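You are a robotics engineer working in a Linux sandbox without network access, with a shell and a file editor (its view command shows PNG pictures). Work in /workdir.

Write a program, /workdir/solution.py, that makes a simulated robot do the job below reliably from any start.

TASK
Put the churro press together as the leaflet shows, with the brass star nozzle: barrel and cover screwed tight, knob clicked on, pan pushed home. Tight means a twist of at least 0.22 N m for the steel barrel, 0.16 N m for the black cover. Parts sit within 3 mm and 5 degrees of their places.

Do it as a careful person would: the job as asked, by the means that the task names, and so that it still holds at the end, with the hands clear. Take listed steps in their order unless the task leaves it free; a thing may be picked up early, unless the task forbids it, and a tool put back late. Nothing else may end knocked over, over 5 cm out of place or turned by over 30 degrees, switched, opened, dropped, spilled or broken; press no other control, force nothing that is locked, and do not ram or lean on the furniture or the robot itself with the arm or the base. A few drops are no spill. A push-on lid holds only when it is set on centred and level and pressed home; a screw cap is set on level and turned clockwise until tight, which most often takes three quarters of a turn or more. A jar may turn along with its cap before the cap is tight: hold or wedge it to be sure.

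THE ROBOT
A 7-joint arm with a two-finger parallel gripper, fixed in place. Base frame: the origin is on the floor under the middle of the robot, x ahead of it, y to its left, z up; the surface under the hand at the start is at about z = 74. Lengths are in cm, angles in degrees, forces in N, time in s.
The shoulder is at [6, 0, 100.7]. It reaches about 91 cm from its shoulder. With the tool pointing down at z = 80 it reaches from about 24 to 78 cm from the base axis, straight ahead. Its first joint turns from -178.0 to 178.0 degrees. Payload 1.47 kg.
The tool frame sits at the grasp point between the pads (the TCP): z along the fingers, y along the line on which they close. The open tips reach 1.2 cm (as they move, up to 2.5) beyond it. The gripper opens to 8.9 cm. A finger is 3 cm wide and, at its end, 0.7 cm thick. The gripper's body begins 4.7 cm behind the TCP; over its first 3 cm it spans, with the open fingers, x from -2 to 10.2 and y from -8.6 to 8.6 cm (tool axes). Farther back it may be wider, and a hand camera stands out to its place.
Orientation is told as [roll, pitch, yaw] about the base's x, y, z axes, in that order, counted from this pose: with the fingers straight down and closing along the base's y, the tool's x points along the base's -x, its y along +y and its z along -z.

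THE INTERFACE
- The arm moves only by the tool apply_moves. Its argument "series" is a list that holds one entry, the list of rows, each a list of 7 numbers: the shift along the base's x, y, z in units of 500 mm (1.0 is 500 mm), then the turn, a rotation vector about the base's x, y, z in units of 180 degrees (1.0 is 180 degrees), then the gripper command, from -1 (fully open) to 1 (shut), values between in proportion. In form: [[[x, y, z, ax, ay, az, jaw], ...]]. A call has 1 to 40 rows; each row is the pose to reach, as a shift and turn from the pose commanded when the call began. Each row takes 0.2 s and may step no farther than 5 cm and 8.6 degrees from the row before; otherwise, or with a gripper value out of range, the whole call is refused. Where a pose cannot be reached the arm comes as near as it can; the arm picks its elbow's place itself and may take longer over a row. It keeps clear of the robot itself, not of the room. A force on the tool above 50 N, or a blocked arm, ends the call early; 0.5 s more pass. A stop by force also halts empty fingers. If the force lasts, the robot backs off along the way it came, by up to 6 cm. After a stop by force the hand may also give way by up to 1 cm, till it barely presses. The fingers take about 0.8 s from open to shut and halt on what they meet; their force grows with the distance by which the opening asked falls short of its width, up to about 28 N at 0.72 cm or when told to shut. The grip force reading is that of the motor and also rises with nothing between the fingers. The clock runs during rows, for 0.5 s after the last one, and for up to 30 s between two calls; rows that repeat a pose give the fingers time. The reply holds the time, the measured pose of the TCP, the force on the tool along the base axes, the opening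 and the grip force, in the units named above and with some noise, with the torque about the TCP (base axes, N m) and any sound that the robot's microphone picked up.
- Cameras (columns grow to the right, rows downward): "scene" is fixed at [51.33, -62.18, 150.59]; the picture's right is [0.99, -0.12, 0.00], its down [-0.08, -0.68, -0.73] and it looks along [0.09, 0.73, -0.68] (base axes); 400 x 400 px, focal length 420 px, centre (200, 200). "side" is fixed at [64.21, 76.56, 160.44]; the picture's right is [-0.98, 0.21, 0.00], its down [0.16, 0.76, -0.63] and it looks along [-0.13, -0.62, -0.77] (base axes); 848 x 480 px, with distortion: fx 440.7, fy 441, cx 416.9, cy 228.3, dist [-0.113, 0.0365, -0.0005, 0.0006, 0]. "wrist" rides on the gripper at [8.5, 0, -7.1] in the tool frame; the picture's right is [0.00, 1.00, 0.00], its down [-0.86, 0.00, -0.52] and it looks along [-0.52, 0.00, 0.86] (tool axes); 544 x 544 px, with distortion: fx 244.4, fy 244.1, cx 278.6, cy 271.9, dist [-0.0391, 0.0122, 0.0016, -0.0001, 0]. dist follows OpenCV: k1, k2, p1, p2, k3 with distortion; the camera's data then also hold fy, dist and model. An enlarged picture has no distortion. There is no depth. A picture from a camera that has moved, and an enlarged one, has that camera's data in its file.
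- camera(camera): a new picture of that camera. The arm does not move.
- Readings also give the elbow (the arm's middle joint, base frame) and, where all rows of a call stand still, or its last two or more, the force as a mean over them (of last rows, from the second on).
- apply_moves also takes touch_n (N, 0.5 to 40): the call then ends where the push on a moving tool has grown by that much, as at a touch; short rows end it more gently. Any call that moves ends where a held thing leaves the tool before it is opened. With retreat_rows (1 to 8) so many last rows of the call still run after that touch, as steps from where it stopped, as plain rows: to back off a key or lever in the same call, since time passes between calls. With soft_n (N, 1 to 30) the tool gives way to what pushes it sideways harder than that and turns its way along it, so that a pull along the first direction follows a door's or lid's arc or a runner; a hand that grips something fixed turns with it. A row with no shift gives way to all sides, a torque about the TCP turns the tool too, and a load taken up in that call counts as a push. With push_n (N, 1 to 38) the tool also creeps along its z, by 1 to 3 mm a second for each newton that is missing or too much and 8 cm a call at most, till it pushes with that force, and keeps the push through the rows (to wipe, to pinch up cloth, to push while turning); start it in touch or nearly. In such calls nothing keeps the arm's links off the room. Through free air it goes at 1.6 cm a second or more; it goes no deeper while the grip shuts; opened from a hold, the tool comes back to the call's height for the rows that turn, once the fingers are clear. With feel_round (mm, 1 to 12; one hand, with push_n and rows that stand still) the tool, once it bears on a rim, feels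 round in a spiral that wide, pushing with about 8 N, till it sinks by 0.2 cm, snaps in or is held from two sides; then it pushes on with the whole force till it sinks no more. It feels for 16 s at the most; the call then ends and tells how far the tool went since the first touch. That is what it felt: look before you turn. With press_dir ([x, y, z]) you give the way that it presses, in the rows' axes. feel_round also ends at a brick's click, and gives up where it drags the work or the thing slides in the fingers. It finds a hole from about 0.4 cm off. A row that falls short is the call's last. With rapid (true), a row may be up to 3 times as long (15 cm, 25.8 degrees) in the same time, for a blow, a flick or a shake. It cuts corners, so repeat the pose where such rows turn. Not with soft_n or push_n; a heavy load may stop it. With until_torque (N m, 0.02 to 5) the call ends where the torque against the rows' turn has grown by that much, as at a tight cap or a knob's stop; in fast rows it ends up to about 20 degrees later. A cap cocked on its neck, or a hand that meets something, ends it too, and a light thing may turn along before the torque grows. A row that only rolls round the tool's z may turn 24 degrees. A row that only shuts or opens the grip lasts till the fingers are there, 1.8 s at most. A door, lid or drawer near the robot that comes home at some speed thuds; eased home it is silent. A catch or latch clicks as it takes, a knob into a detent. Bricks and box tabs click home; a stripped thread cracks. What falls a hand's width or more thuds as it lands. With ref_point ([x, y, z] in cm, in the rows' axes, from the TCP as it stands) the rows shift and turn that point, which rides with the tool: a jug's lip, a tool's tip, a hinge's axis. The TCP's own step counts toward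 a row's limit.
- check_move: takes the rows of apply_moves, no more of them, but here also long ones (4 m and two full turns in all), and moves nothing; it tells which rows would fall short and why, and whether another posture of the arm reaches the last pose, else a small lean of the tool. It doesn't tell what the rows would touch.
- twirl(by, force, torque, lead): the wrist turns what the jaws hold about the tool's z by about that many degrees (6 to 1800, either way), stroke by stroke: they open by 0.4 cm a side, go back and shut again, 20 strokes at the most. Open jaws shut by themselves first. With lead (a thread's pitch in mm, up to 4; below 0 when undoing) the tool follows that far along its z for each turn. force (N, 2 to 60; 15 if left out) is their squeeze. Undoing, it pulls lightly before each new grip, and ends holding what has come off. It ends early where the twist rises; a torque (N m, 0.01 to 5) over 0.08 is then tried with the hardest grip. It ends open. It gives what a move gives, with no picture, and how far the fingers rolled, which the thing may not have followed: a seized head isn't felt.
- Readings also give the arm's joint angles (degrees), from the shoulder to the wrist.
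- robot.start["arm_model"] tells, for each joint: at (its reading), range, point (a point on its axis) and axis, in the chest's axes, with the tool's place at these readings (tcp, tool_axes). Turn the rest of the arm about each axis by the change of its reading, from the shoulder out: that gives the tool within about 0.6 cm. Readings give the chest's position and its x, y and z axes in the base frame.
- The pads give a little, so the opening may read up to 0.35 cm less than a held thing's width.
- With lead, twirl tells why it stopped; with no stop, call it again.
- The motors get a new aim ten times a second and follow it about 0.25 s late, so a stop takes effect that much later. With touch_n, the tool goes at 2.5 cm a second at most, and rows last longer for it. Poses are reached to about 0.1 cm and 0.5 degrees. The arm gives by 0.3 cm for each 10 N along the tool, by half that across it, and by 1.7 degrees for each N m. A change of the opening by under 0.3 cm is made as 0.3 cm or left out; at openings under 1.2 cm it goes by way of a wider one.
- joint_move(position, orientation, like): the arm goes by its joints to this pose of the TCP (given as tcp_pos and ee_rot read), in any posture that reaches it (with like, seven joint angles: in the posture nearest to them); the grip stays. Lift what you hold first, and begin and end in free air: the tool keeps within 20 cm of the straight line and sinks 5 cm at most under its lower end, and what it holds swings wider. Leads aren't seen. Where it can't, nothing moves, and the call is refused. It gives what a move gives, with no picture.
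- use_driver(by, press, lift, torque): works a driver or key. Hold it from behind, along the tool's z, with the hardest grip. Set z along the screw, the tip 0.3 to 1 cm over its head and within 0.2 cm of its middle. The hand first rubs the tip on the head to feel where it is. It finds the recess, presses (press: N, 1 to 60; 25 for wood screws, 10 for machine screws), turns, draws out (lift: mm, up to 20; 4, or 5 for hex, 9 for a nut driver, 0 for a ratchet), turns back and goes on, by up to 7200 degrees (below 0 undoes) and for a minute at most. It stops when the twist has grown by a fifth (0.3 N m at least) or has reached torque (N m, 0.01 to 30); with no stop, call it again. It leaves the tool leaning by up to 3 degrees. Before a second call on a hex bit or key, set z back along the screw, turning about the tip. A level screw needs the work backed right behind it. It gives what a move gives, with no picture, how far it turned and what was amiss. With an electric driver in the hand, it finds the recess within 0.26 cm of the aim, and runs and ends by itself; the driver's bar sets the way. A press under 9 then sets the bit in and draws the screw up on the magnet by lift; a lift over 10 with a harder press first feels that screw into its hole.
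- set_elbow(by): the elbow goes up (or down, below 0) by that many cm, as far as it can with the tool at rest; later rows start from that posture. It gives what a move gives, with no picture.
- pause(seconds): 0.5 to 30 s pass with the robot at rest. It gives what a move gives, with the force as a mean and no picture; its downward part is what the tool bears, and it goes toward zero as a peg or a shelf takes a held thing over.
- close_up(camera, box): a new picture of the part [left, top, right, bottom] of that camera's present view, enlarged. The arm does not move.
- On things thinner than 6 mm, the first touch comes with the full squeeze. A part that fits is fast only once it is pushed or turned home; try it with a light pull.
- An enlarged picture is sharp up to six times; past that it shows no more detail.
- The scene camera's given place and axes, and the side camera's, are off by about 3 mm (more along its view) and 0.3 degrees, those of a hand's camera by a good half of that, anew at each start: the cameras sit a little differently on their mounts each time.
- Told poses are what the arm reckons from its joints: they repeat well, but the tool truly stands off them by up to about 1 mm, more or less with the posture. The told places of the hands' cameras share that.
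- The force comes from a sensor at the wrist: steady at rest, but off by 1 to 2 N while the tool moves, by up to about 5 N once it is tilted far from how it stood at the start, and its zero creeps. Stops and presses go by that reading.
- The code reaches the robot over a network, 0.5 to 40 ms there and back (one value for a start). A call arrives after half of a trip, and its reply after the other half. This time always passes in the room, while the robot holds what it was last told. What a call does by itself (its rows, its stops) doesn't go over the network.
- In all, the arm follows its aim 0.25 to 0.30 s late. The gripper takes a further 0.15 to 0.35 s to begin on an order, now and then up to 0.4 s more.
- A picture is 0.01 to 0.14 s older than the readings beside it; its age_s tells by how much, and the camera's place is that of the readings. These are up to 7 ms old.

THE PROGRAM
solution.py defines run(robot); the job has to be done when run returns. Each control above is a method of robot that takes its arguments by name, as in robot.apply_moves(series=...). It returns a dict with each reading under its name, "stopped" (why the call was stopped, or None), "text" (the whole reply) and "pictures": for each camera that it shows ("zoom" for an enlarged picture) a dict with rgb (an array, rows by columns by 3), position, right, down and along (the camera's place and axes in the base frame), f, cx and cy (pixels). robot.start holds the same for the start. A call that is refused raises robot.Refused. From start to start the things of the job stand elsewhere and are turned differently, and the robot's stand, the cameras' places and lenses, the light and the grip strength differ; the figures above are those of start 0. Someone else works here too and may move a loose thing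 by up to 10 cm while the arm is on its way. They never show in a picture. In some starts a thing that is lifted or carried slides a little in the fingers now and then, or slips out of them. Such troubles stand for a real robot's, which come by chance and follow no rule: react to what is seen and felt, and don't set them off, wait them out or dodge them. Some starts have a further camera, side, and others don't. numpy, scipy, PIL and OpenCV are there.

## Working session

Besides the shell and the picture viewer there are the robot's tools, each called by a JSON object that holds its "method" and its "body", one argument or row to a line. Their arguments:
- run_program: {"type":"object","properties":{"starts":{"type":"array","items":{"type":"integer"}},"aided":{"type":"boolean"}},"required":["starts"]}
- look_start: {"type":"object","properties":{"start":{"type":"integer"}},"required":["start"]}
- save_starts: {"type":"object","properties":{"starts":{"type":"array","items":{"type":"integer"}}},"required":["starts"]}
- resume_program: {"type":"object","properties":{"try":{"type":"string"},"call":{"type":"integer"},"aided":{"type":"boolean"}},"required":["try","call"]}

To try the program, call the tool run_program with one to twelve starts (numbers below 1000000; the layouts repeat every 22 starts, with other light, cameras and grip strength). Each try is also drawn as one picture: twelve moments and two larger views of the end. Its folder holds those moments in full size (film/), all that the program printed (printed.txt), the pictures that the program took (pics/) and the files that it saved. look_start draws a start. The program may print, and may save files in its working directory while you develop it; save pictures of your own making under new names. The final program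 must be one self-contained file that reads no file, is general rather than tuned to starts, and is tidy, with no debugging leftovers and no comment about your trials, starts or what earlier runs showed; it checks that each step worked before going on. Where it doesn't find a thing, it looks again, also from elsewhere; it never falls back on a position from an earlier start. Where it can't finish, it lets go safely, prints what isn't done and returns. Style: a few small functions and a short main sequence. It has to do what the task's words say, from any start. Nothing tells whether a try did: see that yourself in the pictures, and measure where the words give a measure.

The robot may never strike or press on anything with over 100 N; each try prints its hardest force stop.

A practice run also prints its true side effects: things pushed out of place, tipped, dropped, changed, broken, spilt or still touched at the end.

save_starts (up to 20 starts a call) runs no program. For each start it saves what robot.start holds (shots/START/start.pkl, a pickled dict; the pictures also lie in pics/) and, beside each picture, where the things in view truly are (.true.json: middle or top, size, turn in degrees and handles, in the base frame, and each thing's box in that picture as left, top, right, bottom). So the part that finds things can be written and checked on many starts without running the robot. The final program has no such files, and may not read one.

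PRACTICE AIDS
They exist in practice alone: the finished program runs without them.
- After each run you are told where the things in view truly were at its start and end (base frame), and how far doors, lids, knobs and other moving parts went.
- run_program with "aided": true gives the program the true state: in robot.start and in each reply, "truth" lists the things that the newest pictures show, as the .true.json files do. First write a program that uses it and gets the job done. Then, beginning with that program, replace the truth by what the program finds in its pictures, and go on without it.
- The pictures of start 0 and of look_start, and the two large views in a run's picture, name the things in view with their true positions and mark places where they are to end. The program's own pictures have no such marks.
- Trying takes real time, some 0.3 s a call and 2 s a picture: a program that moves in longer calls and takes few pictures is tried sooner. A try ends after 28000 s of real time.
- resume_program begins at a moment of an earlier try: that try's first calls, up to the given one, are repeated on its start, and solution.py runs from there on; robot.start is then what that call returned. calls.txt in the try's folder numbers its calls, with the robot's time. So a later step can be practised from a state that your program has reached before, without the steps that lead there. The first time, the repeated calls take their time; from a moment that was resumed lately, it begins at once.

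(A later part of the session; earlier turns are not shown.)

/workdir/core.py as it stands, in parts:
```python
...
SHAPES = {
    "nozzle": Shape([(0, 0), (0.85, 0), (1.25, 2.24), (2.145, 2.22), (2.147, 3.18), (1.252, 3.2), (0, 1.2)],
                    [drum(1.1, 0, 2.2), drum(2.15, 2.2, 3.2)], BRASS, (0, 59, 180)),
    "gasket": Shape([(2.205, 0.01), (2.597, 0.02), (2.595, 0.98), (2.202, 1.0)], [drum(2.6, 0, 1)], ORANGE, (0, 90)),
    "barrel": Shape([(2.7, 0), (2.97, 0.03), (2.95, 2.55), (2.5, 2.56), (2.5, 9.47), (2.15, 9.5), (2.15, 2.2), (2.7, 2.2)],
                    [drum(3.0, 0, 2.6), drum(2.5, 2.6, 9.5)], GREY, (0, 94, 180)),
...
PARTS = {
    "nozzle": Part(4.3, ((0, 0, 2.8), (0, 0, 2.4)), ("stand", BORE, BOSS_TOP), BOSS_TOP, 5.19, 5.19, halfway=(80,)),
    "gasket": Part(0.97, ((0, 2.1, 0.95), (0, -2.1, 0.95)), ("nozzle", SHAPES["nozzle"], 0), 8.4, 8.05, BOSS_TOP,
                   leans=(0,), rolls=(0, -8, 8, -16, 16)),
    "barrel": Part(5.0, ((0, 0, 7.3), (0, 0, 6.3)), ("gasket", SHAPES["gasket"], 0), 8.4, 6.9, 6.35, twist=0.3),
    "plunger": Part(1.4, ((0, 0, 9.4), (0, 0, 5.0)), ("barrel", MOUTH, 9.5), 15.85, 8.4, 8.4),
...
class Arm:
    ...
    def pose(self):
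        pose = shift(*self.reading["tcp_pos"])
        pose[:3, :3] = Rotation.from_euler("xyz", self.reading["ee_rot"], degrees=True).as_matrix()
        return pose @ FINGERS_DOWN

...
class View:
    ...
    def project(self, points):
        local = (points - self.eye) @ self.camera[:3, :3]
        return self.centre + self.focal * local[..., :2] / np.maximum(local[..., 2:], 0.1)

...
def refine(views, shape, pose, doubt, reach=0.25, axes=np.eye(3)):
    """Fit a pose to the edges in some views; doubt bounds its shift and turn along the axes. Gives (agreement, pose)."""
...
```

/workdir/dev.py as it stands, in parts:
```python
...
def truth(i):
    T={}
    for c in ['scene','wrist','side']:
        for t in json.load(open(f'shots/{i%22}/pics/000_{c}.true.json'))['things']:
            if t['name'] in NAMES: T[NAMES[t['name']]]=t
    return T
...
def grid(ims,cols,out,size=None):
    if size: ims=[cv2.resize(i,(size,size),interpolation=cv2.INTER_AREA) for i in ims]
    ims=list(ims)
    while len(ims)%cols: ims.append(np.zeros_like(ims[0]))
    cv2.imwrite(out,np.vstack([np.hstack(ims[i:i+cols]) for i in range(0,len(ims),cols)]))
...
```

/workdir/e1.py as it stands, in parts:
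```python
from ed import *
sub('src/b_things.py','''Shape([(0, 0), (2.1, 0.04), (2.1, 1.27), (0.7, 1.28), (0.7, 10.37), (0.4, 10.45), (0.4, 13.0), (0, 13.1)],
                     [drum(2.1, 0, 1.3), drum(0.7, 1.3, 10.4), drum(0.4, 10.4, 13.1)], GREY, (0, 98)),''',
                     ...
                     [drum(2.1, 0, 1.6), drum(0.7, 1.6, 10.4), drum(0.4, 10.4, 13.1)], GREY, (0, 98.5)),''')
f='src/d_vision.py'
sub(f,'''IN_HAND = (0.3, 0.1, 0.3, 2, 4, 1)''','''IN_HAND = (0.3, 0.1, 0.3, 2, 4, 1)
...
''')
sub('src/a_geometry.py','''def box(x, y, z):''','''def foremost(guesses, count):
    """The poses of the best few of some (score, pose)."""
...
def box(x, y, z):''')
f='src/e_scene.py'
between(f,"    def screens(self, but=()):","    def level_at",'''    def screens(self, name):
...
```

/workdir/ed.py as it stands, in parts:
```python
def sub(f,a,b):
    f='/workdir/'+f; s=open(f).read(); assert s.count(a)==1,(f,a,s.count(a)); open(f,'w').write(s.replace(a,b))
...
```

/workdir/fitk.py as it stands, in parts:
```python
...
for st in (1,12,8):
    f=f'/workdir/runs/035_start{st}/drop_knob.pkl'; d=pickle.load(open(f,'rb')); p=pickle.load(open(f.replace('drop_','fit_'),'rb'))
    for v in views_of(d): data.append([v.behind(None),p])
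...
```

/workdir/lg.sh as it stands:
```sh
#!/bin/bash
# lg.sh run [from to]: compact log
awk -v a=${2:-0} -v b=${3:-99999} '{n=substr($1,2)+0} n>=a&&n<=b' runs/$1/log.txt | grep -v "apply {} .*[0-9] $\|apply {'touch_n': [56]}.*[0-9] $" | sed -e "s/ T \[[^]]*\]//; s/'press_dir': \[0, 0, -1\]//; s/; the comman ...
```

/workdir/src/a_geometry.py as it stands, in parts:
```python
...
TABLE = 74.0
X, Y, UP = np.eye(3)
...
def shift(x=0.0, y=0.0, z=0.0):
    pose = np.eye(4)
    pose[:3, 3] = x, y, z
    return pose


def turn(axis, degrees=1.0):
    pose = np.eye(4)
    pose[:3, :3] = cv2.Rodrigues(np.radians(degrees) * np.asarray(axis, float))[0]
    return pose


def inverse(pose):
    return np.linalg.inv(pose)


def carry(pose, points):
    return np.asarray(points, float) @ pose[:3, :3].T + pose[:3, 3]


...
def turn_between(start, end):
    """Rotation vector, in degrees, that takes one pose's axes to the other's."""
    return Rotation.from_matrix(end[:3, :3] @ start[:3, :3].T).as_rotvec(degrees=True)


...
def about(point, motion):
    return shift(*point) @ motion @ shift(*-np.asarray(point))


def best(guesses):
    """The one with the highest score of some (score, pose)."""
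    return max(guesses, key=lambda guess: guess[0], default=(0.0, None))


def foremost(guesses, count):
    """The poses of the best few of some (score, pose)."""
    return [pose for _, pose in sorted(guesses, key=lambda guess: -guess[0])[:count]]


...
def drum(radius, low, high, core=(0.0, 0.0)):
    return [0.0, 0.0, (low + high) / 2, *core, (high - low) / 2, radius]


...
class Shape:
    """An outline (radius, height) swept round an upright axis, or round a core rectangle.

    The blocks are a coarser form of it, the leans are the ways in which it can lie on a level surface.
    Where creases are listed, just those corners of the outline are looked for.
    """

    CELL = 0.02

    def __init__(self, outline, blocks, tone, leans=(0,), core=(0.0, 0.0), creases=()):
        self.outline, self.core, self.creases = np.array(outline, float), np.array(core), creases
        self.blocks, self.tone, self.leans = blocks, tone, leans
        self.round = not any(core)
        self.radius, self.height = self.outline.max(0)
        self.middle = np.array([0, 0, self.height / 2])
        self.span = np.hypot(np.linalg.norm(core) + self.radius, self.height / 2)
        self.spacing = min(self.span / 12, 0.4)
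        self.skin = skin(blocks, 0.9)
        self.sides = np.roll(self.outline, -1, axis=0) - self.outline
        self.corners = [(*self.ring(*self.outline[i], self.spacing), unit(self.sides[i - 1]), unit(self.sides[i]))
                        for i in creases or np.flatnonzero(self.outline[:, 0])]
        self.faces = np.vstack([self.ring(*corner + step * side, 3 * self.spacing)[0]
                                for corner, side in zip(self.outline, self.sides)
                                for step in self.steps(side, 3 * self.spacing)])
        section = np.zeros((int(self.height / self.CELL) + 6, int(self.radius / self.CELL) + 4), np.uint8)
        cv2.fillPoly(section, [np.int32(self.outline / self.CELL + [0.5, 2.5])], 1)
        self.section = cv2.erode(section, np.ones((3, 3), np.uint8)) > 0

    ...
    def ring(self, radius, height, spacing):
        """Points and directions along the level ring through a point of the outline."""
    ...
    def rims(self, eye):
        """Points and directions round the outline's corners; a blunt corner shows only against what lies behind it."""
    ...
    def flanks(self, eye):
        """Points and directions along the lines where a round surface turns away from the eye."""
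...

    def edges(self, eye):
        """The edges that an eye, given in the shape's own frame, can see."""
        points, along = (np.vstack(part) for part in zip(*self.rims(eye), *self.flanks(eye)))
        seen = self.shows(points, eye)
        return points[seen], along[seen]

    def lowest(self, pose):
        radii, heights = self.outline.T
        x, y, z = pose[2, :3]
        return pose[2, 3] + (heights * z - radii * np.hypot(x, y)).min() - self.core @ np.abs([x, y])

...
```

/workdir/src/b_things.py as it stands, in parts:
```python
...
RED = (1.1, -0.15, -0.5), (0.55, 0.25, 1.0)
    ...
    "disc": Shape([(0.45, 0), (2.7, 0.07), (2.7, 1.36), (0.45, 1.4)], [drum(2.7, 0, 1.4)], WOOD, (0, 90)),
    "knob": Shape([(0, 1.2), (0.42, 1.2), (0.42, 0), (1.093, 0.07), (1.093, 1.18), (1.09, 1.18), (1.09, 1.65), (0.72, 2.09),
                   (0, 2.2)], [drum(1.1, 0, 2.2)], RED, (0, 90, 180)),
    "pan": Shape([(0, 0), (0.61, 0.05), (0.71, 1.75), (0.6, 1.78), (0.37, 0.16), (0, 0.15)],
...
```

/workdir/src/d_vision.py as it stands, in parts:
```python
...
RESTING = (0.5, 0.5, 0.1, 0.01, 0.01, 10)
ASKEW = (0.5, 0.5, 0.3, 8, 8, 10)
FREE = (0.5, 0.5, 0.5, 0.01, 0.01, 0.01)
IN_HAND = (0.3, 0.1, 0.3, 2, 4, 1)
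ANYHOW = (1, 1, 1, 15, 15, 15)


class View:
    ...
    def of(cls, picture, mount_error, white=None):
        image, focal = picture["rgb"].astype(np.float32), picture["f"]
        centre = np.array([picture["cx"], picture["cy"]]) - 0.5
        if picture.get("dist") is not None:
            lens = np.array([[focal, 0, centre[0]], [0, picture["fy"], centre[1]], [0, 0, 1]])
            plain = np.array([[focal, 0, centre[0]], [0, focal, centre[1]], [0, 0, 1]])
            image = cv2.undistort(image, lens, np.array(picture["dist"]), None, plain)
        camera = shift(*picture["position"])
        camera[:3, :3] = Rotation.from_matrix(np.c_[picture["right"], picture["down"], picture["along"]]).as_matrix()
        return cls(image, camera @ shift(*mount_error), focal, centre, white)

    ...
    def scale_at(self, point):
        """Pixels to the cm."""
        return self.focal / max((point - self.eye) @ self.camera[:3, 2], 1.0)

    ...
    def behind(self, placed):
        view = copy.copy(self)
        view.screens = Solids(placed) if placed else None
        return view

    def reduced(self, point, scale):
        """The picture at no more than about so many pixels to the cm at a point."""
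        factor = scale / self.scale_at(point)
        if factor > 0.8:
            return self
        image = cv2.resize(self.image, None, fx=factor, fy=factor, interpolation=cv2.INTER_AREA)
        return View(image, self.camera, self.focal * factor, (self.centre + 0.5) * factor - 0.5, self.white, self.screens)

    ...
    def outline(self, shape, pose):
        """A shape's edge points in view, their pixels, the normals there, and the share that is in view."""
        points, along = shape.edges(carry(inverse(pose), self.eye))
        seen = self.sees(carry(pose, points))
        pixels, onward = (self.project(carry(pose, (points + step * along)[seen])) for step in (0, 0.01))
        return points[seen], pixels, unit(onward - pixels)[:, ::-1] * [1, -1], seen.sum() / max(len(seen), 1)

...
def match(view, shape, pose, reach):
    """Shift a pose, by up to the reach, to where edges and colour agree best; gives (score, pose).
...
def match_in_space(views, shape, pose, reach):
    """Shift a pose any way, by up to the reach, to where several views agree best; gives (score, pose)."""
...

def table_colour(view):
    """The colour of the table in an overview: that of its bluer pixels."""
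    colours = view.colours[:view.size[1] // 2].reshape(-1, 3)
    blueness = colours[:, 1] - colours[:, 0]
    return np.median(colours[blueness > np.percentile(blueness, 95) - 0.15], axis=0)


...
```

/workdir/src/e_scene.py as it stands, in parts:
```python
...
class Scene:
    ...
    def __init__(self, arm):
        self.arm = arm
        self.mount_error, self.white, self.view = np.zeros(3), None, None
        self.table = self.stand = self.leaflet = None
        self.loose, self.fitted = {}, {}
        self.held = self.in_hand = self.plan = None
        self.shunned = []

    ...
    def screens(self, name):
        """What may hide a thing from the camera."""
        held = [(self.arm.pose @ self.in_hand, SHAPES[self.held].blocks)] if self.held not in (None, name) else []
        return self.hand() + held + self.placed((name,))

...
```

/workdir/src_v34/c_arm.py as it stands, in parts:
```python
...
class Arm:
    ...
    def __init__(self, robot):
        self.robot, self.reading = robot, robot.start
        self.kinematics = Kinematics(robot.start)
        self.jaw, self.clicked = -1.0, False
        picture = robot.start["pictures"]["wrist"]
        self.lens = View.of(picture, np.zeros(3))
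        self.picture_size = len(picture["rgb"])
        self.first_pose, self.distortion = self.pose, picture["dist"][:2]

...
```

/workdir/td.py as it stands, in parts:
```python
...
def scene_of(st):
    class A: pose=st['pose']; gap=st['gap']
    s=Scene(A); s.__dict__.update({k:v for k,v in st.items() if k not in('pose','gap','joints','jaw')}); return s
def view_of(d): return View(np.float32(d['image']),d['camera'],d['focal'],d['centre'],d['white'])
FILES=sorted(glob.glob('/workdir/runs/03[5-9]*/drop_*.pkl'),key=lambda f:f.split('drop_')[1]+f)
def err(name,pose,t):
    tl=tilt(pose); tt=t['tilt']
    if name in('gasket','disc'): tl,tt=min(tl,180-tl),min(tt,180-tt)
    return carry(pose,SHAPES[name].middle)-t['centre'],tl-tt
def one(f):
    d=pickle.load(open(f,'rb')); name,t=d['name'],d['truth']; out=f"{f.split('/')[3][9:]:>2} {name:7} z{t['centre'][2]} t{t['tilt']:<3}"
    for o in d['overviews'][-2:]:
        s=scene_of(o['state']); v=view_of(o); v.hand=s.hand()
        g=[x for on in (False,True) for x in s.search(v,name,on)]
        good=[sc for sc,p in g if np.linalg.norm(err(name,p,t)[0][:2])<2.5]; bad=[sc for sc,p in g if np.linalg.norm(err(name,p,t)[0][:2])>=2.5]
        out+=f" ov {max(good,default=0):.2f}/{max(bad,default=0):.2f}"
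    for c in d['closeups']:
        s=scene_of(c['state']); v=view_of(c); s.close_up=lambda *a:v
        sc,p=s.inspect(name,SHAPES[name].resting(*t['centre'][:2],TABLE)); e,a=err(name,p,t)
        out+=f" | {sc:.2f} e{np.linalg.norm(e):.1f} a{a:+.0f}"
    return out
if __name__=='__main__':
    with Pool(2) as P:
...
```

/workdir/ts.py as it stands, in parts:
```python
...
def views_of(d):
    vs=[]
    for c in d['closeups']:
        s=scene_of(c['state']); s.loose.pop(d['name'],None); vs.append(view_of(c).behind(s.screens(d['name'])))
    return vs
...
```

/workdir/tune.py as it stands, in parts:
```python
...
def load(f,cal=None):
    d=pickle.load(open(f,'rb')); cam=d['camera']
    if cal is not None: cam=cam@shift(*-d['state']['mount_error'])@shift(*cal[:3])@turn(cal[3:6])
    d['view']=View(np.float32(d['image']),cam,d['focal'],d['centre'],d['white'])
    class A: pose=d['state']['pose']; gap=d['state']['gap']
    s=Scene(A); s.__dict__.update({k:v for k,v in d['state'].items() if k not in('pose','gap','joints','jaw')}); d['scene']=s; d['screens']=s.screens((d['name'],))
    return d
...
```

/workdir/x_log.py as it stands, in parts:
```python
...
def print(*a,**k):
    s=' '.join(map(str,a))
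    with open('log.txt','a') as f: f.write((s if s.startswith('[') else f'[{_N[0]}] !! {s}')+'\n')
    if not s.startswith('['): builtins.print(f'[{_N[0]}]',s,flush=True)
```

View /workdir/v/a.png

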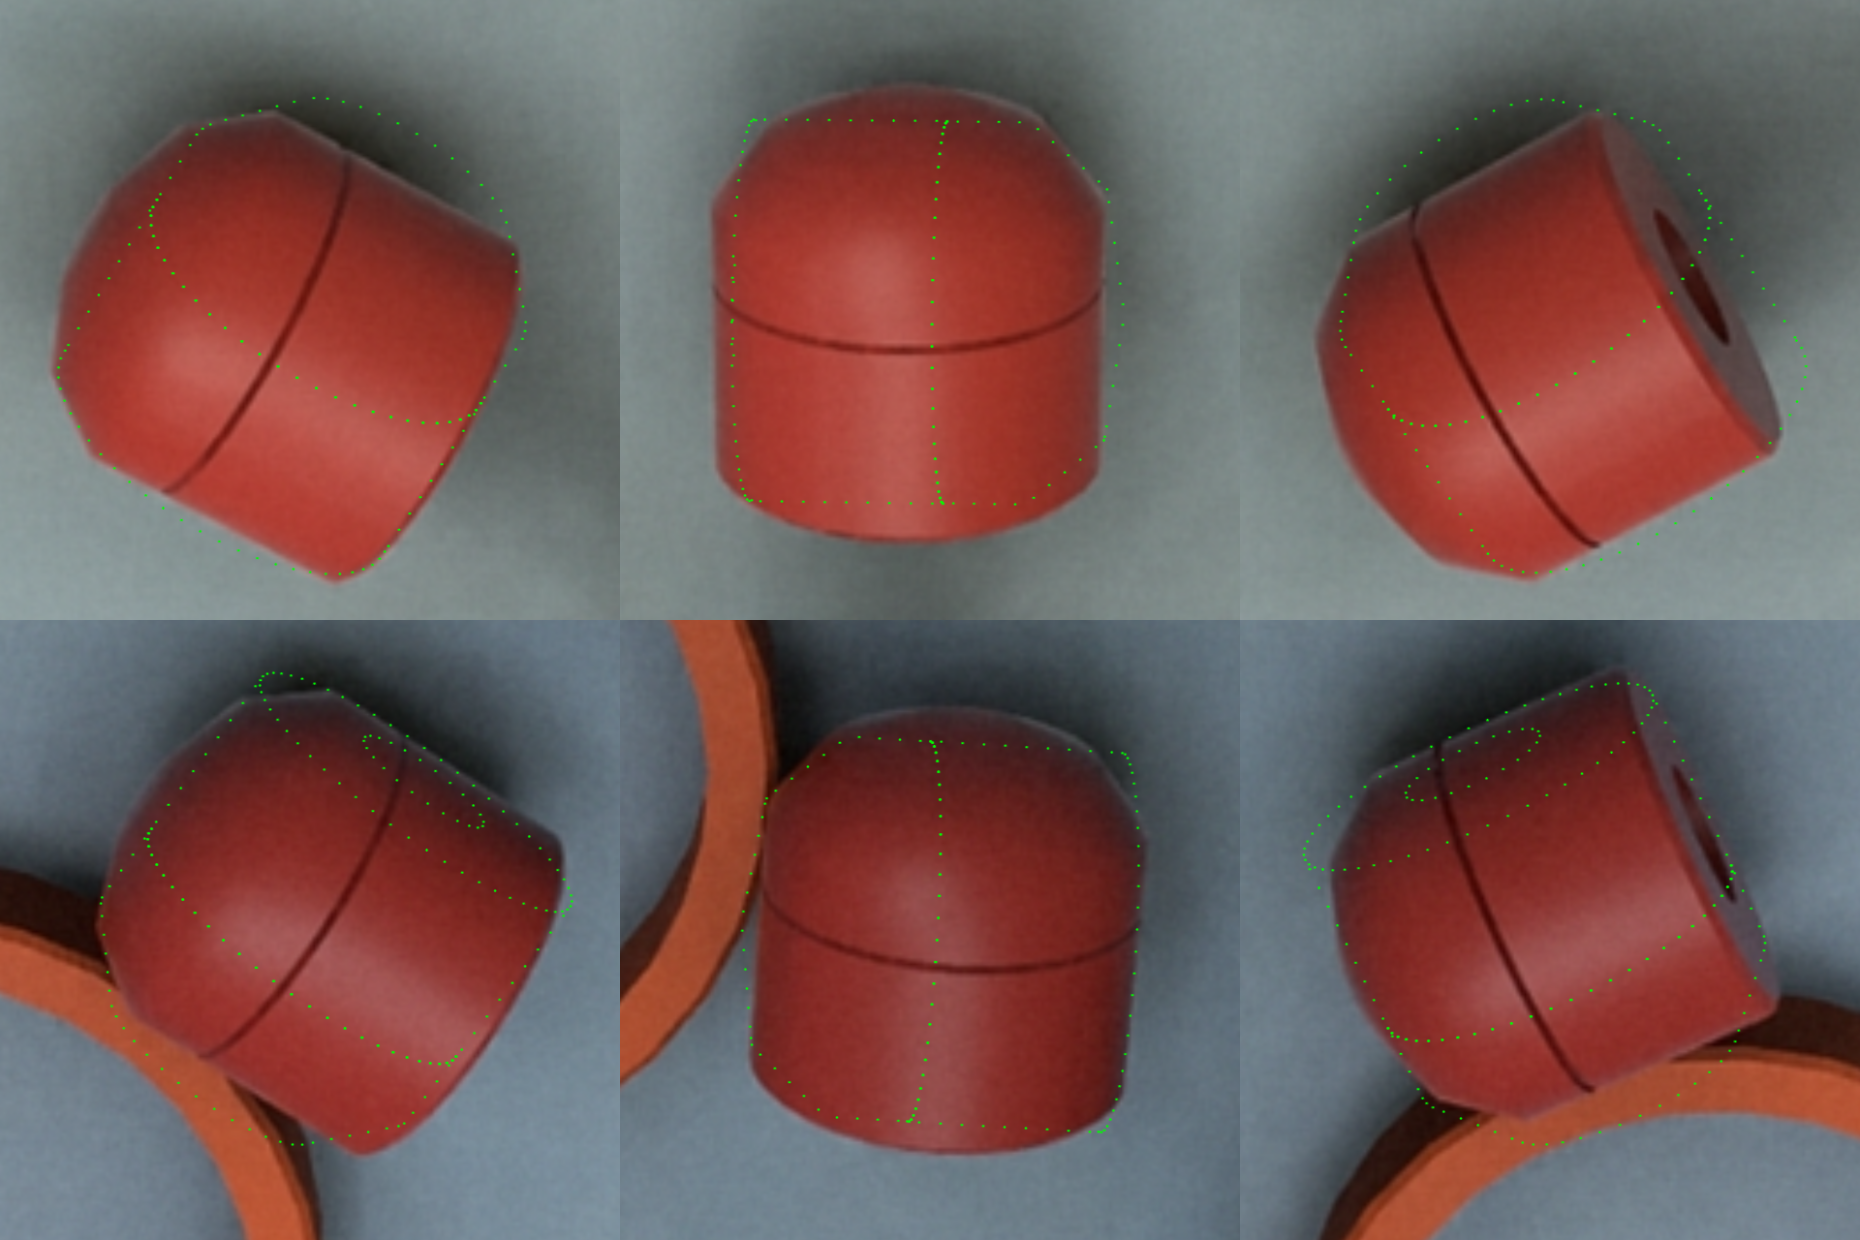

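```bash
cd /workdir && python3 - <<'E'
from ed import *
sub('src/b_things.py','''Shape([(0, 1.2), (0.42, 1.2), (0.42, 0), (1.093, 0.07), (1.093, 1.18), (1.09, 1.18), (1.09, 1.65), (0.72, 2.09),
                   (0, 2.2)], [drum(1.1, 0, 2.2)], RED, (0, 90, 180)),''','''Shape([(0, 1.2), (0.42, 1.2), (0.42, 0), (1.093, 0.07), (1.093, 1.65), (0.72, 2.09), (0, 2.2)],
                  [drum(1.1, 0, 2.2)], RED, (0, 90, 180), grooves=[(1.093, 1.18)]),''')
f='src/a_geometry.py'
sub(f,'''    Where creases are listed, just those corners of the outline are looked for.
''','''    Where creases are listed, just those corners of the outline are looked for; grooves show only from close by.
''')
sub(f,"core=(0.0, 0.0), creases=()):","core=(0.0, 0.0), creases=(), grooves=()):")
sub(f,'''        self.faces = np.vstack''','''        self.grooves = [self.ring(*groove, self.spacing / 2) for groove in grooves]
        self.faces = np.vstack''')
sub(f,"    def edges(self, eye):","    def edges(self, eye, close):")
sub(f,"zip(*self.rims(eye), *self.flanks(eye)))","zip(*self.rims(eye), *self.flanks(eye), *self.grooves * close))")
sub('src/d_vision.py',"shape.edges(carry(inverse(pose), self.eye))","shape.edges(carry(inverse(pose), self.eye), int(self.scale_at(pose[:3, 3]) > 36))")
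E
./build.sh; time OMP_NUM_THREADS=1 python3 ts.py 16 3 knob && python3 tf.py llr && python3 - <<'E'
from dev import *
R=pickle.load(open('/workdir/v/R.pkl','rb'))
for out,f,g,T in R: print(out,[(i,round(F[:,0].mean(),2)) for i,(a,F,p,e,an) in enumerate(g) if np.linalg.norm(e)<0.6 and abs(an)<8])
E
```

```text
[2.849 0.797 2.625]
ag*m [] [(0.96, ' 7 knob   '), (0.75, ' 2 knob   '), (0.61, ' 6 knob   '), (0.56, ' 8 knob   '), (0.51, ' 1 knob   ')]
joint [' 7 knob   '] [(0.84, ' 2 knob   '), (0.69, ' 1 knob   '), (0.67, ' 6 knob   '), (0.65, ' 8 knob   '), (0.6, '12 knob   ')]
m [' 2 knob   ', ' 7 knob   '] [(0.82, ' 1 knob   '), (0.81, '12 knob   '), (0.8, ' 6 knob   '), (0.76, ' 8 knob   ')]
ag [] [(0.89, ' 7 knob   '), (0.77, ' 6 knob   '), (0.72, ' 8 knob   '), (0.66, '12 knob   '), (0.65, ' 2 knob   ')]
n.3 [] [(0.88, ' 7 knob   '), (0.69, ' 2 knob   '), (0.67, ' 6 knob   '), (0.53, ' 8 knob   '), (0.5, ' 1 knob   ')]
n.5 [] [(0.83, ' 7 knob   '), (0.72, ' 6 knob   '), (0.66, ' 2 knob   '), (0.52, ' 8 knob   '), (0.5, ' 1 knob   ')]
n1 [] [(0.86, ' 6 knob   '), (0.72, ' 7 knob   '), (0.58, ' 2 knob   '), (0.48, ' 8 knob   '), (0.48, ' 1 knob   ')]
llr [] [(0.81, ' 6 knob   '), (0.56, ' 7 knob   '), (0.4, ' 8 knob   '), (0.36, ' 2 knob   '), (0.35, '12 knob   ')]
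jn [' 7 knob   '] [(0.6, ' 6 knob   '), (0.49, ' 2 knob   '), (0.44, ' 8 knob   '), (0.42, ' 1 knob   '), (0.35, '12 knob   ')]
 1 knob    z75.1 t90  0.68 j0.84 [0.91 0.94 0.88] [ 0.1 -0.  -0.1] -2
12 knob    z75.1 t89  0.61 j0.84 [0.98 0.96 0.78] [-0.  -0.1  0. ] -1
 2 knob    z75.7 t90  0.38 j0.69 [0.91 0.86 0.85] [ 0.2  0.1 -0. ] -2
 6 knob    z77.1 t0   0.62 j0.84 [0.87 0.91 0.94] [ 0.2 -0.  -0.1] 1
 7 knob    z75.7 t158 0.44 j0.52 [0.73 0.66 0.68] [0.  0.2 0.1] -6
 8 knob    z75.7 t90  0.59 j0.72 [0.85 0.81 0.84] [ 0.1 -0.1 -0. ] 1
 1 knob    z75.1 t90  [(2, np.float64(0.91)), (8, np.float64(0.47)), (16, np.float64(0.91))]
12 knob    z75.1 t89  [(0, np.float64(0.91)), (10, np.float64(0.89)), (14, np.float64(0.51)), (15, np.float64(0.49)), (18, np.float64(0.54))]
 2 knob    z75.7 t90  [(0, np.float64(0.51)), (3, np.float64(0.88))]
 6 knob    z77.1 t0   [(0, np.float64(0.91)), (8, np.float64(0.73))]
 7 knob    z75.7 t158 [(1, np.float64(0.69))]
 8 knob    z75.7 t90  [(0, np.float64(0.83)), (9, np.float64(0.6))]
real	0m19.326s
user	0m37.636s
sys	0m0.145s
```

```bash
cd /workdir && grep -H CAL runs/03[45]*/log.txt | cut -c1-140; grep -H "measure stand" runs/035_start{9,2}/log.txt | head -8 | cut -c1-150; cat > tc.py <<'E'
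from ts import *
# per-view lateral error against the truth, in camera axes
for st in (9,2,6,1,12):
    E=[]
    for f in FILES:
        if f'start{st}/' not in f: continue
        d=pickle.load(open(f,'rb')); name=d['name']; sh=SHAPES[name]
        if name not in('gasket','disc','knob','cover','nozzle'): continue
        p=pickle.load(open(f.replace('drop_','fit_'),'rb'))
        for v in views_of(d):
            a,q=refine([v],sh,p,(0.3,0.3,0.3,2,2,2),0.2)
            if a>0.75:
                t=np.array(d['truth']['centre']); e=(v.project(carry(q,sh.middle))-v.project(t))/v.scale_at(t); E.append(e)
    print(st,len(E),np.mean(E,0),np.std(E,0))
E
python3 tc.py
```

```text
runs/034_start12/log.txt:[20] CAL [-0.02  0.02 -0.03] [65.97 -0.08 74.  ] 0.11 leaflet [87.39 10.81]
runs/034_start13/log.txt:[16] CAL [ 0.13  0.01 -0.48] [66.1   9.95 74.  ] -0.27 leaflet [86.22 -0.56]
runs/034_start14/log.txt:[16] CAL [-0.06  0.11  0.04] [65.86 10.07 74.  ] -0.01 leaflet [86.51  0.47]
runs/034_start15/log.txt:[15] CAL [-0.05  0.17 -0.37] [65.89  9.94 74.  ] -0.01 leaflet [86.9   9.86]
runs/034_start16/log.txt:[16] CAL [ 0.01  0.05 -0.35] [65.96 10.08 74.  ] 0.11 leaflet [84.99  7.5 ]
runs/034_start17/log.txt:[16] CAL [-0.08 -0.05 -0.21] [66.09  4.82 74.  ] -0.1 leaflet [86.77 14.39]
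runs/034_start18/log.txt:[16] CAL [-0.02  0.02 -0.09] [66.05  9.81 74.  ] -0.31 leaflet [84.37 -3.52]
runs/034_start19/log.txt:[15] CAL [-0.02 -0.14  0.09] [66.01  4.83 74.  ] -0.13 leaflet [85.78 12.52]
runs/034_start20/log.txt:[32] CAL [-0.28 -0.02  0.14] [71.15 10.   74.  ] -0.09 leaflet [92.12  3.89]
runs/034_start21/log.txt:[17] CAL [ 0.02 -0.    0.27] [66.18 -0.   74.  ] -0.07 leaflet [ 86.21 -13.46]
runs/035_start0/log.txt:[15] CAL [-0.03 -0.12 -0.02] [66.05  9.93 74.  ] 0.12 leaflet [85.  0.]
runs/035_start1/log.txt:[17] CAL [-0.24  0.    0.  ] [71.1  14.94 74.  ] 0.25 leaflet [91.51 16.57]
runs/035_start11/log.txt:[15] CAL [-0.17 -0.07  0.29] [66.14  9.97 74.  ] 0.02 leaflet [87.29  0.26]
runs/035_start12/log.txt:[20] CAL [-0.03  0.04 -0.05] [65.96 -0.1  74.  ] 0.04 leaflet [87.39 10.81]
runs/035_start2/log.txt:[15] CAL [0.05 0.05 0.32] [66.12  0.05 74.  ] -0.03 leaflet [ 89.05 -11.57]
runs/035_start5/log.txt:[15] CAL [-0.09  0.02  0.28] [65.91  4.92 74.  ] -0.06 leaflet [87.54  1.62]
runs/035_start6/log.txt:[32] CAL [ 0.16 -0.27 -0.17] [66.17  4.94 74.  ] -0.04 leaflet [84.03  8.04]
runs/035_start7/log.txt:[15] CAL [ 0.    0.16 -0.29] [66.07 -0.01 74.  ] -0.3 leaflet [84. -2.]
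runs/035_start8/log.txt:[32] CAL [0.07 0.13 0.11] [71.03 14.95 74.  ] 0.39 leaflet [86.5 14. ]
runs/035_start9/log.txt:[16] CAL [-0.01  0.06  0.32] [65.81 20.08 74.  ] -0.03 leaflet [81.38 18.14]
runs/035_start9/log.txt:[12]   measure stand  1.00 at [65.9  19.88 81.59] d [ 0.03 -0.32  0.2 ] turn [ 0. -0. -0.]
runs/035_start9/log.txt:[14]   measure stand  1.00 at [65.99 20.15 81.63] d [ 0.12 -0.05  0.24] turn [ 0.  0. -0.]
runs/035_start9/log.txt:[16]   measure stand  1.00 at [65.82 20.28 81.6 ] d [-0.05  0.09  0.21] turn [-0.  0. -0.]
runs/035_start2/log.txt:[11]   measure stand  1.00 at [66.21 -0.16 81.67] d [-0.26 -0.21  0.28] turn [-0. -0. -0.]
runs/035_start2/log.txt:[13]   measure stand  1.00 at [66.28  0.07 81.59] d [-0.19  0.02  0.2 ] turn [-0. -0. -0.]
runs/035_start2/log.txt:[15]   measure stand  1.00 at [66.11  0.27 81.62] d [-0.36  0.22  0.23] turn [ 0. -0. -0.]
9 9 [-0.206  0.165] [0.118 0.112]
2 13 [-0.011 -0.176] [0.066 0.04 ]
6 12 [ 0.088 -0.076] [0.107 0.047]
1 9 [ 0.024 -0.104] [0.07  0.042]
12 6 [0.045 0.077] [0.046 0.06 ]
```

```bash
cd /workdir && python3 - <<'E'
from dev import *
for i in (0,2,7):
    T=truth(i); print({k:(v['centre'],v.get('tilt')) for k,v in T.items() if 'nozzle' in k})
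grid([cv2.imread(f'shots/{i}/pics/000_scene.png')[60:340,40:360] for i in (0,2,7)],3,'v/a.png',640)
E
./lg.sh 034_start12 0 75
```

```text
{'nozzle': ([55.3, 50.2, 75.6], 0), 'nozzle block': ([58.0, 32.0, 75.3], 0)}
{'nozzle': ([79.7, 27.8, 75.6], 0), 'nozzle block': ([58.0, 22.0, 75.3], 0)}
{'nozzle': ([57.3, 39.6, 75.6], 0), 'nozzle block': ([58.0, 22.0, 75.3], 0)}
[8] STOCK {'nozzle': (81.3, 26.4, 0, 0.65), 'gasket': (46.6, 6.1, 0, 0.59), 'barrel': None, 'plunger': (71.1, 19.9, 0, 0.72), 'cover': (71.6, -17.3, 0, 0.71), 'disc': (44.4, -
[11] STOCK {'barrel': None}
[13] STOCK {'barrel': (51.0, 35.5, 94, 0.42)}
[16] measure stand 1.00 at [65.95 -0.1 81.32] d [-0.17 -0. -0.07] 
[18] measure stand 1.00 at [65.92 -0.09 81.32] d [-0.19 -0. -0.07] 
[20] measure stand 1.00 at [66.01 -0.09 81.31] d [-0.11 -0. -0.08] 
[20] CAL [-0.02 0.02 -0.03] [65.97 -0.08 74. ] 0.11 leaflet [87.39 10.81]
[20] == move nozzle cpu 29 t 50.7
[27] inspect nozzle 0.58 mid [81.18 26.33 75.6 ] tilt 0 moved [-0.1 -0.04 -0. ] was 0
[27] PLAN nozzle cost 4.3 final True from [81.18 26.33 74. ] tilt 0 pick[lean 20 cam 15] put[lean 20 cam -15] goal [65.97 -0.08 79.19] tcp [-1.2 0. 4.64] open 5.9
[32] measure nozzle 0.91 at [81.24 26.36 74. ] d [ 0.05 0.02 -0. ] 
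[37] apply {'touch_n': 15} [80.04 26.04 81.63] F [ 0.5 0. -1.5] gap 4.28 28.3 
[37] == fit nozzle cpu 31 t 74.1
[43] measure nozzle held 0.94 at [62.1 0.88 83.24] d [-0.01 0.08 0.12] turn [ 0.45 -0.46 0.04]
[44] measure stand 1.00 at [65.98 -0.07 81.39] d [ 0.02 0.01 -0. ] 
[48] apply {'touch_n': 4} [64.82 0.35 83.9 ] F [0.1 0.2 0.2] gap 4.28 27.5 TOUCH
[48] set_on foot [0.06 0. 5.12]
[51] measure nozzle 0.98 at [66.02 -0.1 79.12] d [ 0.05 -0.01 -0.07] 
[51] == move gasket cpu 32 t 92.7
[54] inspect gasket 0.88 mid [46.61 6.17 74.49] tilt 0 moved [ 0. 0.07 -0. ] was 0
[54] PLAN gasket cost 1.7 final True from [46.61 6.17 73.99] tilt 0 pick[lean 0 cam 0] put[lean 0 cam 0] goal [65.97 -0.08 82.05] tcp [0. 2.1 3.01] open 2.6
[58] measure gasket 0.98 at [46.59 6.14 73.99] d [-0.02 -0.04 -0. ] turn [ 0. -0. 0.13]
[63] apply {'touch_n': 15} [46.56 8.17 80.02] F [ 0.2 0.1 -0.3] gap 0.86 27.9 
[63] == fit gasket cpu 32 t 106.1
[67] measure gasket held 0.94 at [61.81 -0.26 84.41] d [-0.18 0.13 0.05] turn [ 0.14 0.14 -0. ]
[68] measure nozzle 0.90 at [66.07 -0.09 79.19] d [ 0.1 -0.01 -0. ] 
[72] apply {'touch_n': 4} [66.17 2.17 85.39] F [-0.1 0. 0.4] gap 0.86 27.6 TOUCH
[73] apply {'push_n': 6, , 'feel_round': 3} [65.94 2.17 84.86] F [0.9 0.2 0.8] gap 0.86 28.2 went: [-0.26, -0.02, -0.51] | SANK
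[73] set_on foot [-0.12 -0.01 7.81]
```

View /workdir/v/a.png

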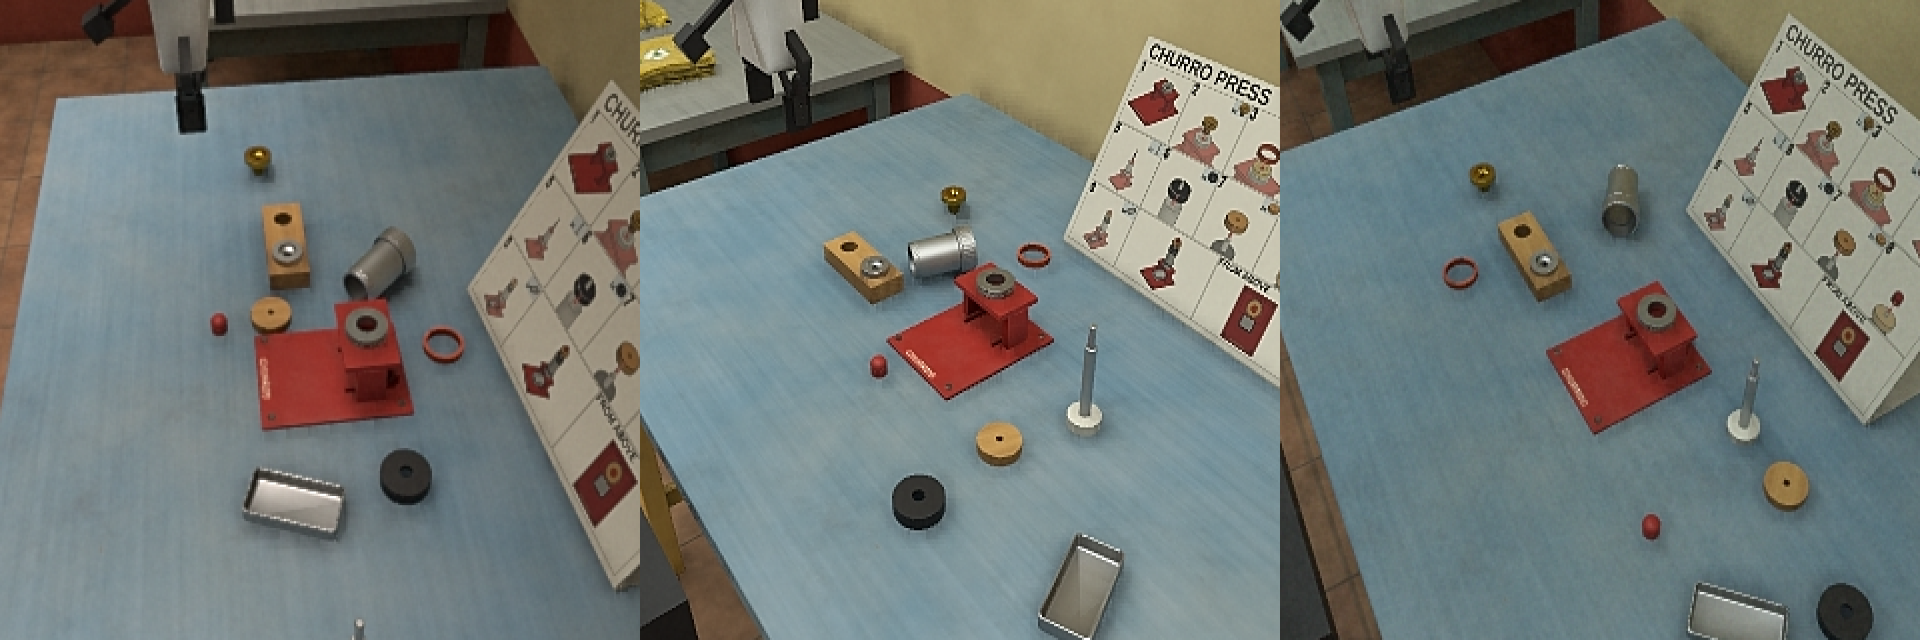

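```bash
cd /workdir && cat > e2.py <<'E'
from ed import *
sub('src/a_geometry.py',"*self.grooves * close))","*(self.grooves if close else ())))")
f='src/d_vision.py'
sub(f,"int(self.scale_at(pose[:3, 3]) > 36))","self.scale_at(pose[:3, 3]) > 36)")
sub(f,"ASKEW = (0.5, 0.5, 0.3, 8, 8, 10)","ASKEW = (0.5, 0.5, 0.2, 3, 3, 10)")
sub(f,"ANYHOW = (1, 1, 1, 15, 15, 15)","ANYHOW = (1, 1, 1, 15, 15, 15)\nNEARLY = (0.2, 0.2, 0.2, 3, 3, 3)")
sub(f,"camera @ shift(*mount_error), focal","camera @ mount_error, focal")
sub('src/c_arm.py',"View.of(picture, np.zeros(3))","View.of(picture, np.eye(4))")
sub(f,'''def table_colour(view):''','''def all_ways(shape):
    """Turns of a shape about its middle, spread evenly over all that differ."""
    step = 15 if shape.round else 18
    for lean, spin in itertools.product(range(0, 181, step), range(0, 1 if shape.round else 180, step)):
        for yaw in np.linspace(0, 360, 1 + int(360 / step * np.sin(np.radians(lean))), endpoint=False):
            yield turn(UP, yaw) @ turn(Y, lean) @ turn(UP, spin) @ shift(*-shape.middle)


def unlike(shape, poses, count):
    """The first so many of some poses that are turned clearly apart."""
    kept = []
    for pose in poses:
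        if all(pose[:, 2] @ other[:, 2] < 0.93 or not shape.round and abs(pose[:, 0] @ other[:, 0]) < 0.93 for other in kept):
            kept.append(pose)
            if len(kept) == count:
                break
    return kept


def weigh(views, coarse, shape, pose):
    """Fit a pose to each view by itself; gives the weight of the evidence, the score and the mean pose."""
    fits = [refine([view], shape, pose, NEARLY, 0.15) for view in views]
    scores = np.array([agreement * match(view, shape, fit, 0.1)[0] for view, (agreement, fit) in zip(coarse, fits)])
    counts = np.array([len(view.outline(shape, pose)[0]) for view in views]) + 1
    weights = np.square(scores) + 1e-9
    moves = [np.r_[carry(fit - pose, shape.middle), turn_between(pose, fit)] for _, fit in fits]
    move = np.average(moves, 0, weights)
    pose = shift(*move[:3]) @ about(carry(pose, shape.middle), turn(move[3:])) @ pose
    return scores @ counts ** 0.4, np.average(scores, weights=counts), pose


def recognise(views, shape, spot):
    """How a thing lies near a spot, any way up and at any height, from views from several sides; gives (score, pose)."""
    rough = [view.reduced(spot, 16 / shape.span).behind(None) for view in views]
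    coarse = [view.reduced(spot, 30 / shape.span ** 0.5) for view in views]
    guesses, found = [match_in_space(rough, shape, shift(*spot) @ way, 2 + 0.3 * shape.span) for way in all_ways(shape)], []
    for pose in unlike(shape, foremost(guesses, None), 20):
        pose = refine(coarse, shape, pose, ANYHOW, 0.15 * shape.span)[1]
        pose = match_in_space(coarse, shape, pose, 0.2 * shape.span)[1]
        found.append(weigh(views, coarse, shape, refine(coarse, shape, pose, ANYHOW, 0.06 * shape.span)[1]))
    return best(found)[1:]


def table_colour(view):''')
f='src/e_scene.py'
sub(f,"self.view = np.zeros(3), None, None","self.view = np.eye(4), None, None")
E
python3 e2.py && ./build.sh && cat > ts.py <<'E'
from td import *
import sys
def views_of(d):
    vs=[]
    for c in d['closeups']:
        s=scene_of(c['state']); s.loose.pop(d['name'],None); vs.append(view_of(c).behind(s.screens(d['name'])))
    return vs
def one(f):
    d=pickle.load(open(f,'rb')); name,t=d['name'],d['truth']; out=f"{f.split('/')[3][:3]}:{f.split('/')[3][9:]:>2} {name:7} z{t['centre'][2]} t{t['tilt']:<3}"
    vs=views_of(d); rng=np.random.default_rng(len(f)+int(t['yaw'])+360); t0=time.time()
    sc,p=recognise(vs,SHAPES[name],np.array(t['centre'])+rng.uniform(-1.3,1.3,3)); e,an=err(name,p,t); t0=time.time()-t0
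    pickle.dump(p,open(f.replace('drop_','fit_'),'wb'))
    out+=f" {'ok ' if np.linalg.norm(e)<0.6 and abs(an)<8 else 'BAD'} {sc:.2f} e{e.round(1)} a{an:+.0f} low {SHAPES[name].lowest(p)-TABLE:.2f} t{t0:.0f}"
    if NEG:
        for other in rng.choice([n for n in PARTS if n!=name],2,replace=False):
            out+=f" | {other} {recognise(vs,SHAPES[other],np.array(t['centre']))[0]:.2f}"
    return out
NEG='neg' in sys.argv
if __name__=='__main__':
    keys=[a for a in sys.argv[1:] if a!='neg']
    with Pool(2) as P:
        for l in P.imap(one,[f for f in FILES if not keys or any(n in f for n in keys)]): print(l,flush=True)
E
(time OMP_NUM_THREADS=1 python3 ts.py neg) > v/ts.txt 2>&1 &
sleep 570; cat v/ts.txt
```

```text
035: 0 barrel  z77.2 t99  ok  0.40 e[ 0.1 -0.1 -0.1] a-1 low -0.03 t6 | gasket 0.03 | pan 0.13
035: 1 barrel  z76.8 t94  ok  0.26 e[ 0.4  0.  -0.4] a+3 low -0.72 t6 | pan 0.18 | nozzle 0.05
035:11 barrel  z76.8 t94  ok  0.39 e[ 0.1  0.  -0. ] a-1 low -0.01 t6 | plunger 0.14 | gasket 0.04
035:12 barrel  z77.0 t98  ok  0.39 e[-0. -0.  0.] a-1 low -0.07 t6 | gasket 0.03 | knob 0.11
035: 2 barrel  z76.8 t94  ok  0.36 e[ 0.1 -0.1 -0.2] a-0 low -0.18 t5 | knob 0.05 | disc 0.06
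035: 6 barrel  z76.8 t94  BAD 0.13 e[0.6 0.4 0.1] a+5 low -0.33 t5 | disc 0.08 | plunger 0.12
035: 7 barrel  z76.8 t94  BAD 0.15 e[ 0.2  0.5 -0.5] a+7 low -1.10 t7 | knob 0.09 | disc 0.07
035: 8 barrel  z76.8 t94  BAD 0.16 e[ 0.1  0.4 -0.1] a-8 low -0.63 t7 | pan 0.21 | nozzle 0.04
035: 9 barrel  z79.3 t0   ok  0.38 e[-0.3  0.  -0.1] a+0 low 0.43 t6 | pan 0.08 | gasket 0.07
035: 2 cover   z75.7 t18  ok  0.47 e[ 0.2  0.1 -0.1] a+1 low -0.13 t7 | gasket 0.07 | nozzle 0.03
035: 6 cover   z75.2 t172 ok  0.51 e[ 0.1 -0.   0. ] a+0 low -0.01 t8 | gasket 0.08 | disc 0.11
035: 8 cover   z75.4 t0   ok  0.43 e[-0.1 -0.   0. ] a+0 low 0.58 t9 | nozzle 0.04 | barrel 0.14
035: 9 cover   z74.8 t180 ok  0.48 e[-0.3  0.1  0.2] a-1 low 0.09 t7 | barrel 0.14 | disc 0.10
035:12 disc    z74.7 t180 ok  0.69 e[-0.1 -0.1 -0.1] a+0 low -0.11 t6 | cover 0.10 | gasket 0.19
035: 2 disc    z75.3 t0   ok  0.64 e[ 0.1  0.  -0.1] a+0 low 0.46 t7 | knob 0.04 | cover 0.09
035: 6 disc    z75.3 t0   ok  0.51 e[ 0.2 -0.  -0. ] a+0 low 0.55 t7 | cover 0.07 | pan 0.15
035: 7 disc    z75.3 t0   ok  0.58 e[-0.  -0.  -0.1] a+0 low 0.53 t7 | pan 0.05 | nozzle 0.03
035: 9 disc    z74.7 t180 ok  0.72 e[-0.3  0.1 -0.1] a+1 low -0.06 t7 | plunger 0.04 | barrel 0.03
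035: 1 gasket  z76.6 t90  ok  0.65 e[ 0.1  0.  -0.1] a-0 low -0.13 t7 | disc 0.06 | knob 0.06
035: 2 gasket  z75.1 t180 ok  0.77 e[ 0.1  0.1 -0.2] a+0 low 0.35 t8 | knob 0.23 | barrel 0.06
035: 7 gasket  z75.1 t0   ok  0.76 e[ 0.  -0.  -0.1] a+0 low 0.46 t9 | cover 0.06 | pan 0.08
035: 8 gasket  z75.5 t154 ok  0.86 e[ 0.  -0.1 -0.1] a-0 low -0.17 t9 | plunger 0.07 | cover 0.08
035: 9 gasket  z74.5 t0   ok  0.90 e[-0.3  0.  -0.1] a+0 low -0.14 t7 | nozzle 0.08 | knob 0.04
035: 1 knob    z75.1 t90  ok  0.66 e[ 0.1  0.  -0.1] a-1 low -0.09 t11 | disc 0.03 | gasket 0.07
035:12 knob    z75.1 t89  ok  0.57 e[-0.  -0.1  0. ] a-1 low 0.02 t10 | disc 0.13 | nozzle 0.12
035: 2 knob    z75.7 t90  ok  0.48 e[ 0.2  0.1 -0. ] a-1 low 0.55 t11 | pan 0.14 | cover 0.03
035: 6 knob    z77.1 t0   ok  0.63 e[ 0.2  0.  -0. ] a+1 low 1.98 t11 | disc 0.40 | nozzle 0.48
035: 7 knob    z75.7 t158 ok  0.58 e[0.  0.1 0.2] a-2 low 0.71 t11 | pan 0.38 | disc 0.02
035: 8 knob    z75.7 t90  ok  0.58 e[ 0.  -0.1  0.1] a+1 low 0.65 t10 | gasket 0.04 | nozzle 0.06
035: 1 nozzle  z76.2 t0   ok  0.61 e[ 0.2  0.  -0.1] a+3 low 0.44 t7 | cover 0.13 | barrel 0.04
035:12 nozzle  z76.2 t180 ok  0.39 e[-0.  -0.2 -0.3] a-3 low 0.19 t7 | cover 0.04 | pan 0.03
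035: 2 nozzle  z76.5 t149 ok  0.42 e[ 0.   0.1 -0.4] a+0 low -0.39 t7 | disc 0.04 | cover 0.06
035: 6 nozzle  z77.6 t3   ok  0.53 e[ 0.2 -0.  -0.2] a-1 low 1.82 t7 | disc 0.35 | plunger 0.06
035: 8 nozzle  z76.1 t58  ok  0.40 e[ 0. -0. -0.] a+1 low 0.51 t7 | barrel 0.03 | pan 0.17
035: 9 nozzle  z76.3 t156 ok  0.44 e[-0.4 -0.  -0.1] a-2 low -0.18 t8 | knob 0.08 | pan 0.16
035: 0 pan     z74.9 t0   ok  0.54 e[0.1 0.  0.1] a+2 low -0.08 t13 | nozzle 0.04 | barrel 0.23
035: 1 pan     z74.9 t0   ok  0.53 e[ 0.2 -0.1 -0.3] a+1 low -0.34 t14 | nozzle 0.09 | barrel 0.15
035:11 pan     z76.2 t149 BAD 0.38 e[ 0.2  0.  -0.3] a-39 low -0.99 t15 | cover 0.04 | plunger 0.06
035:12 pan     z75.2 t4   ok  0.68 e[ 0.  -0.1 -0.1] a-1 low -0.03 t14 | barrel 0.12 | cover 0.09
035: 2 pan     z76.5 t135 ok  0.36 e[0.2 0.2 0. ] a+1 low 0.01 t13 | barrel 0.08 | cover 0.07
035: 5 pan     z74.9 t0   ok  0.62 e[-0.1 -0.1  0. ] a+1 low -0.07 t14 | cover 0.06 | disc 0.04
035: 6 pan     z74.9 t0   ok  0.62 e[ 0.3 -0.1 -0.1] a+1 low -0.13 t14 | gasket 0.08 | plunger 0.08
035: 9 pan     z75.3 t5   ok  0.64 e[-0.3  0.  -0.1] a-0 low 0.02 t16 | barrel 0.19 | gasket 0.08
035: 0 plunger z75.3 t98  ok  0.57 e[ 0.1 -0.1  0.1] a-1 low -0.08 t5 | disc 0.05 | nozzle 0.04
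035: 1 plunger z75.3 t98  ok  0.55 e[ 0.1 -0.   0. ] a-1 low -0.11 t6 | nozzle 0.02 | disc 0.05
```

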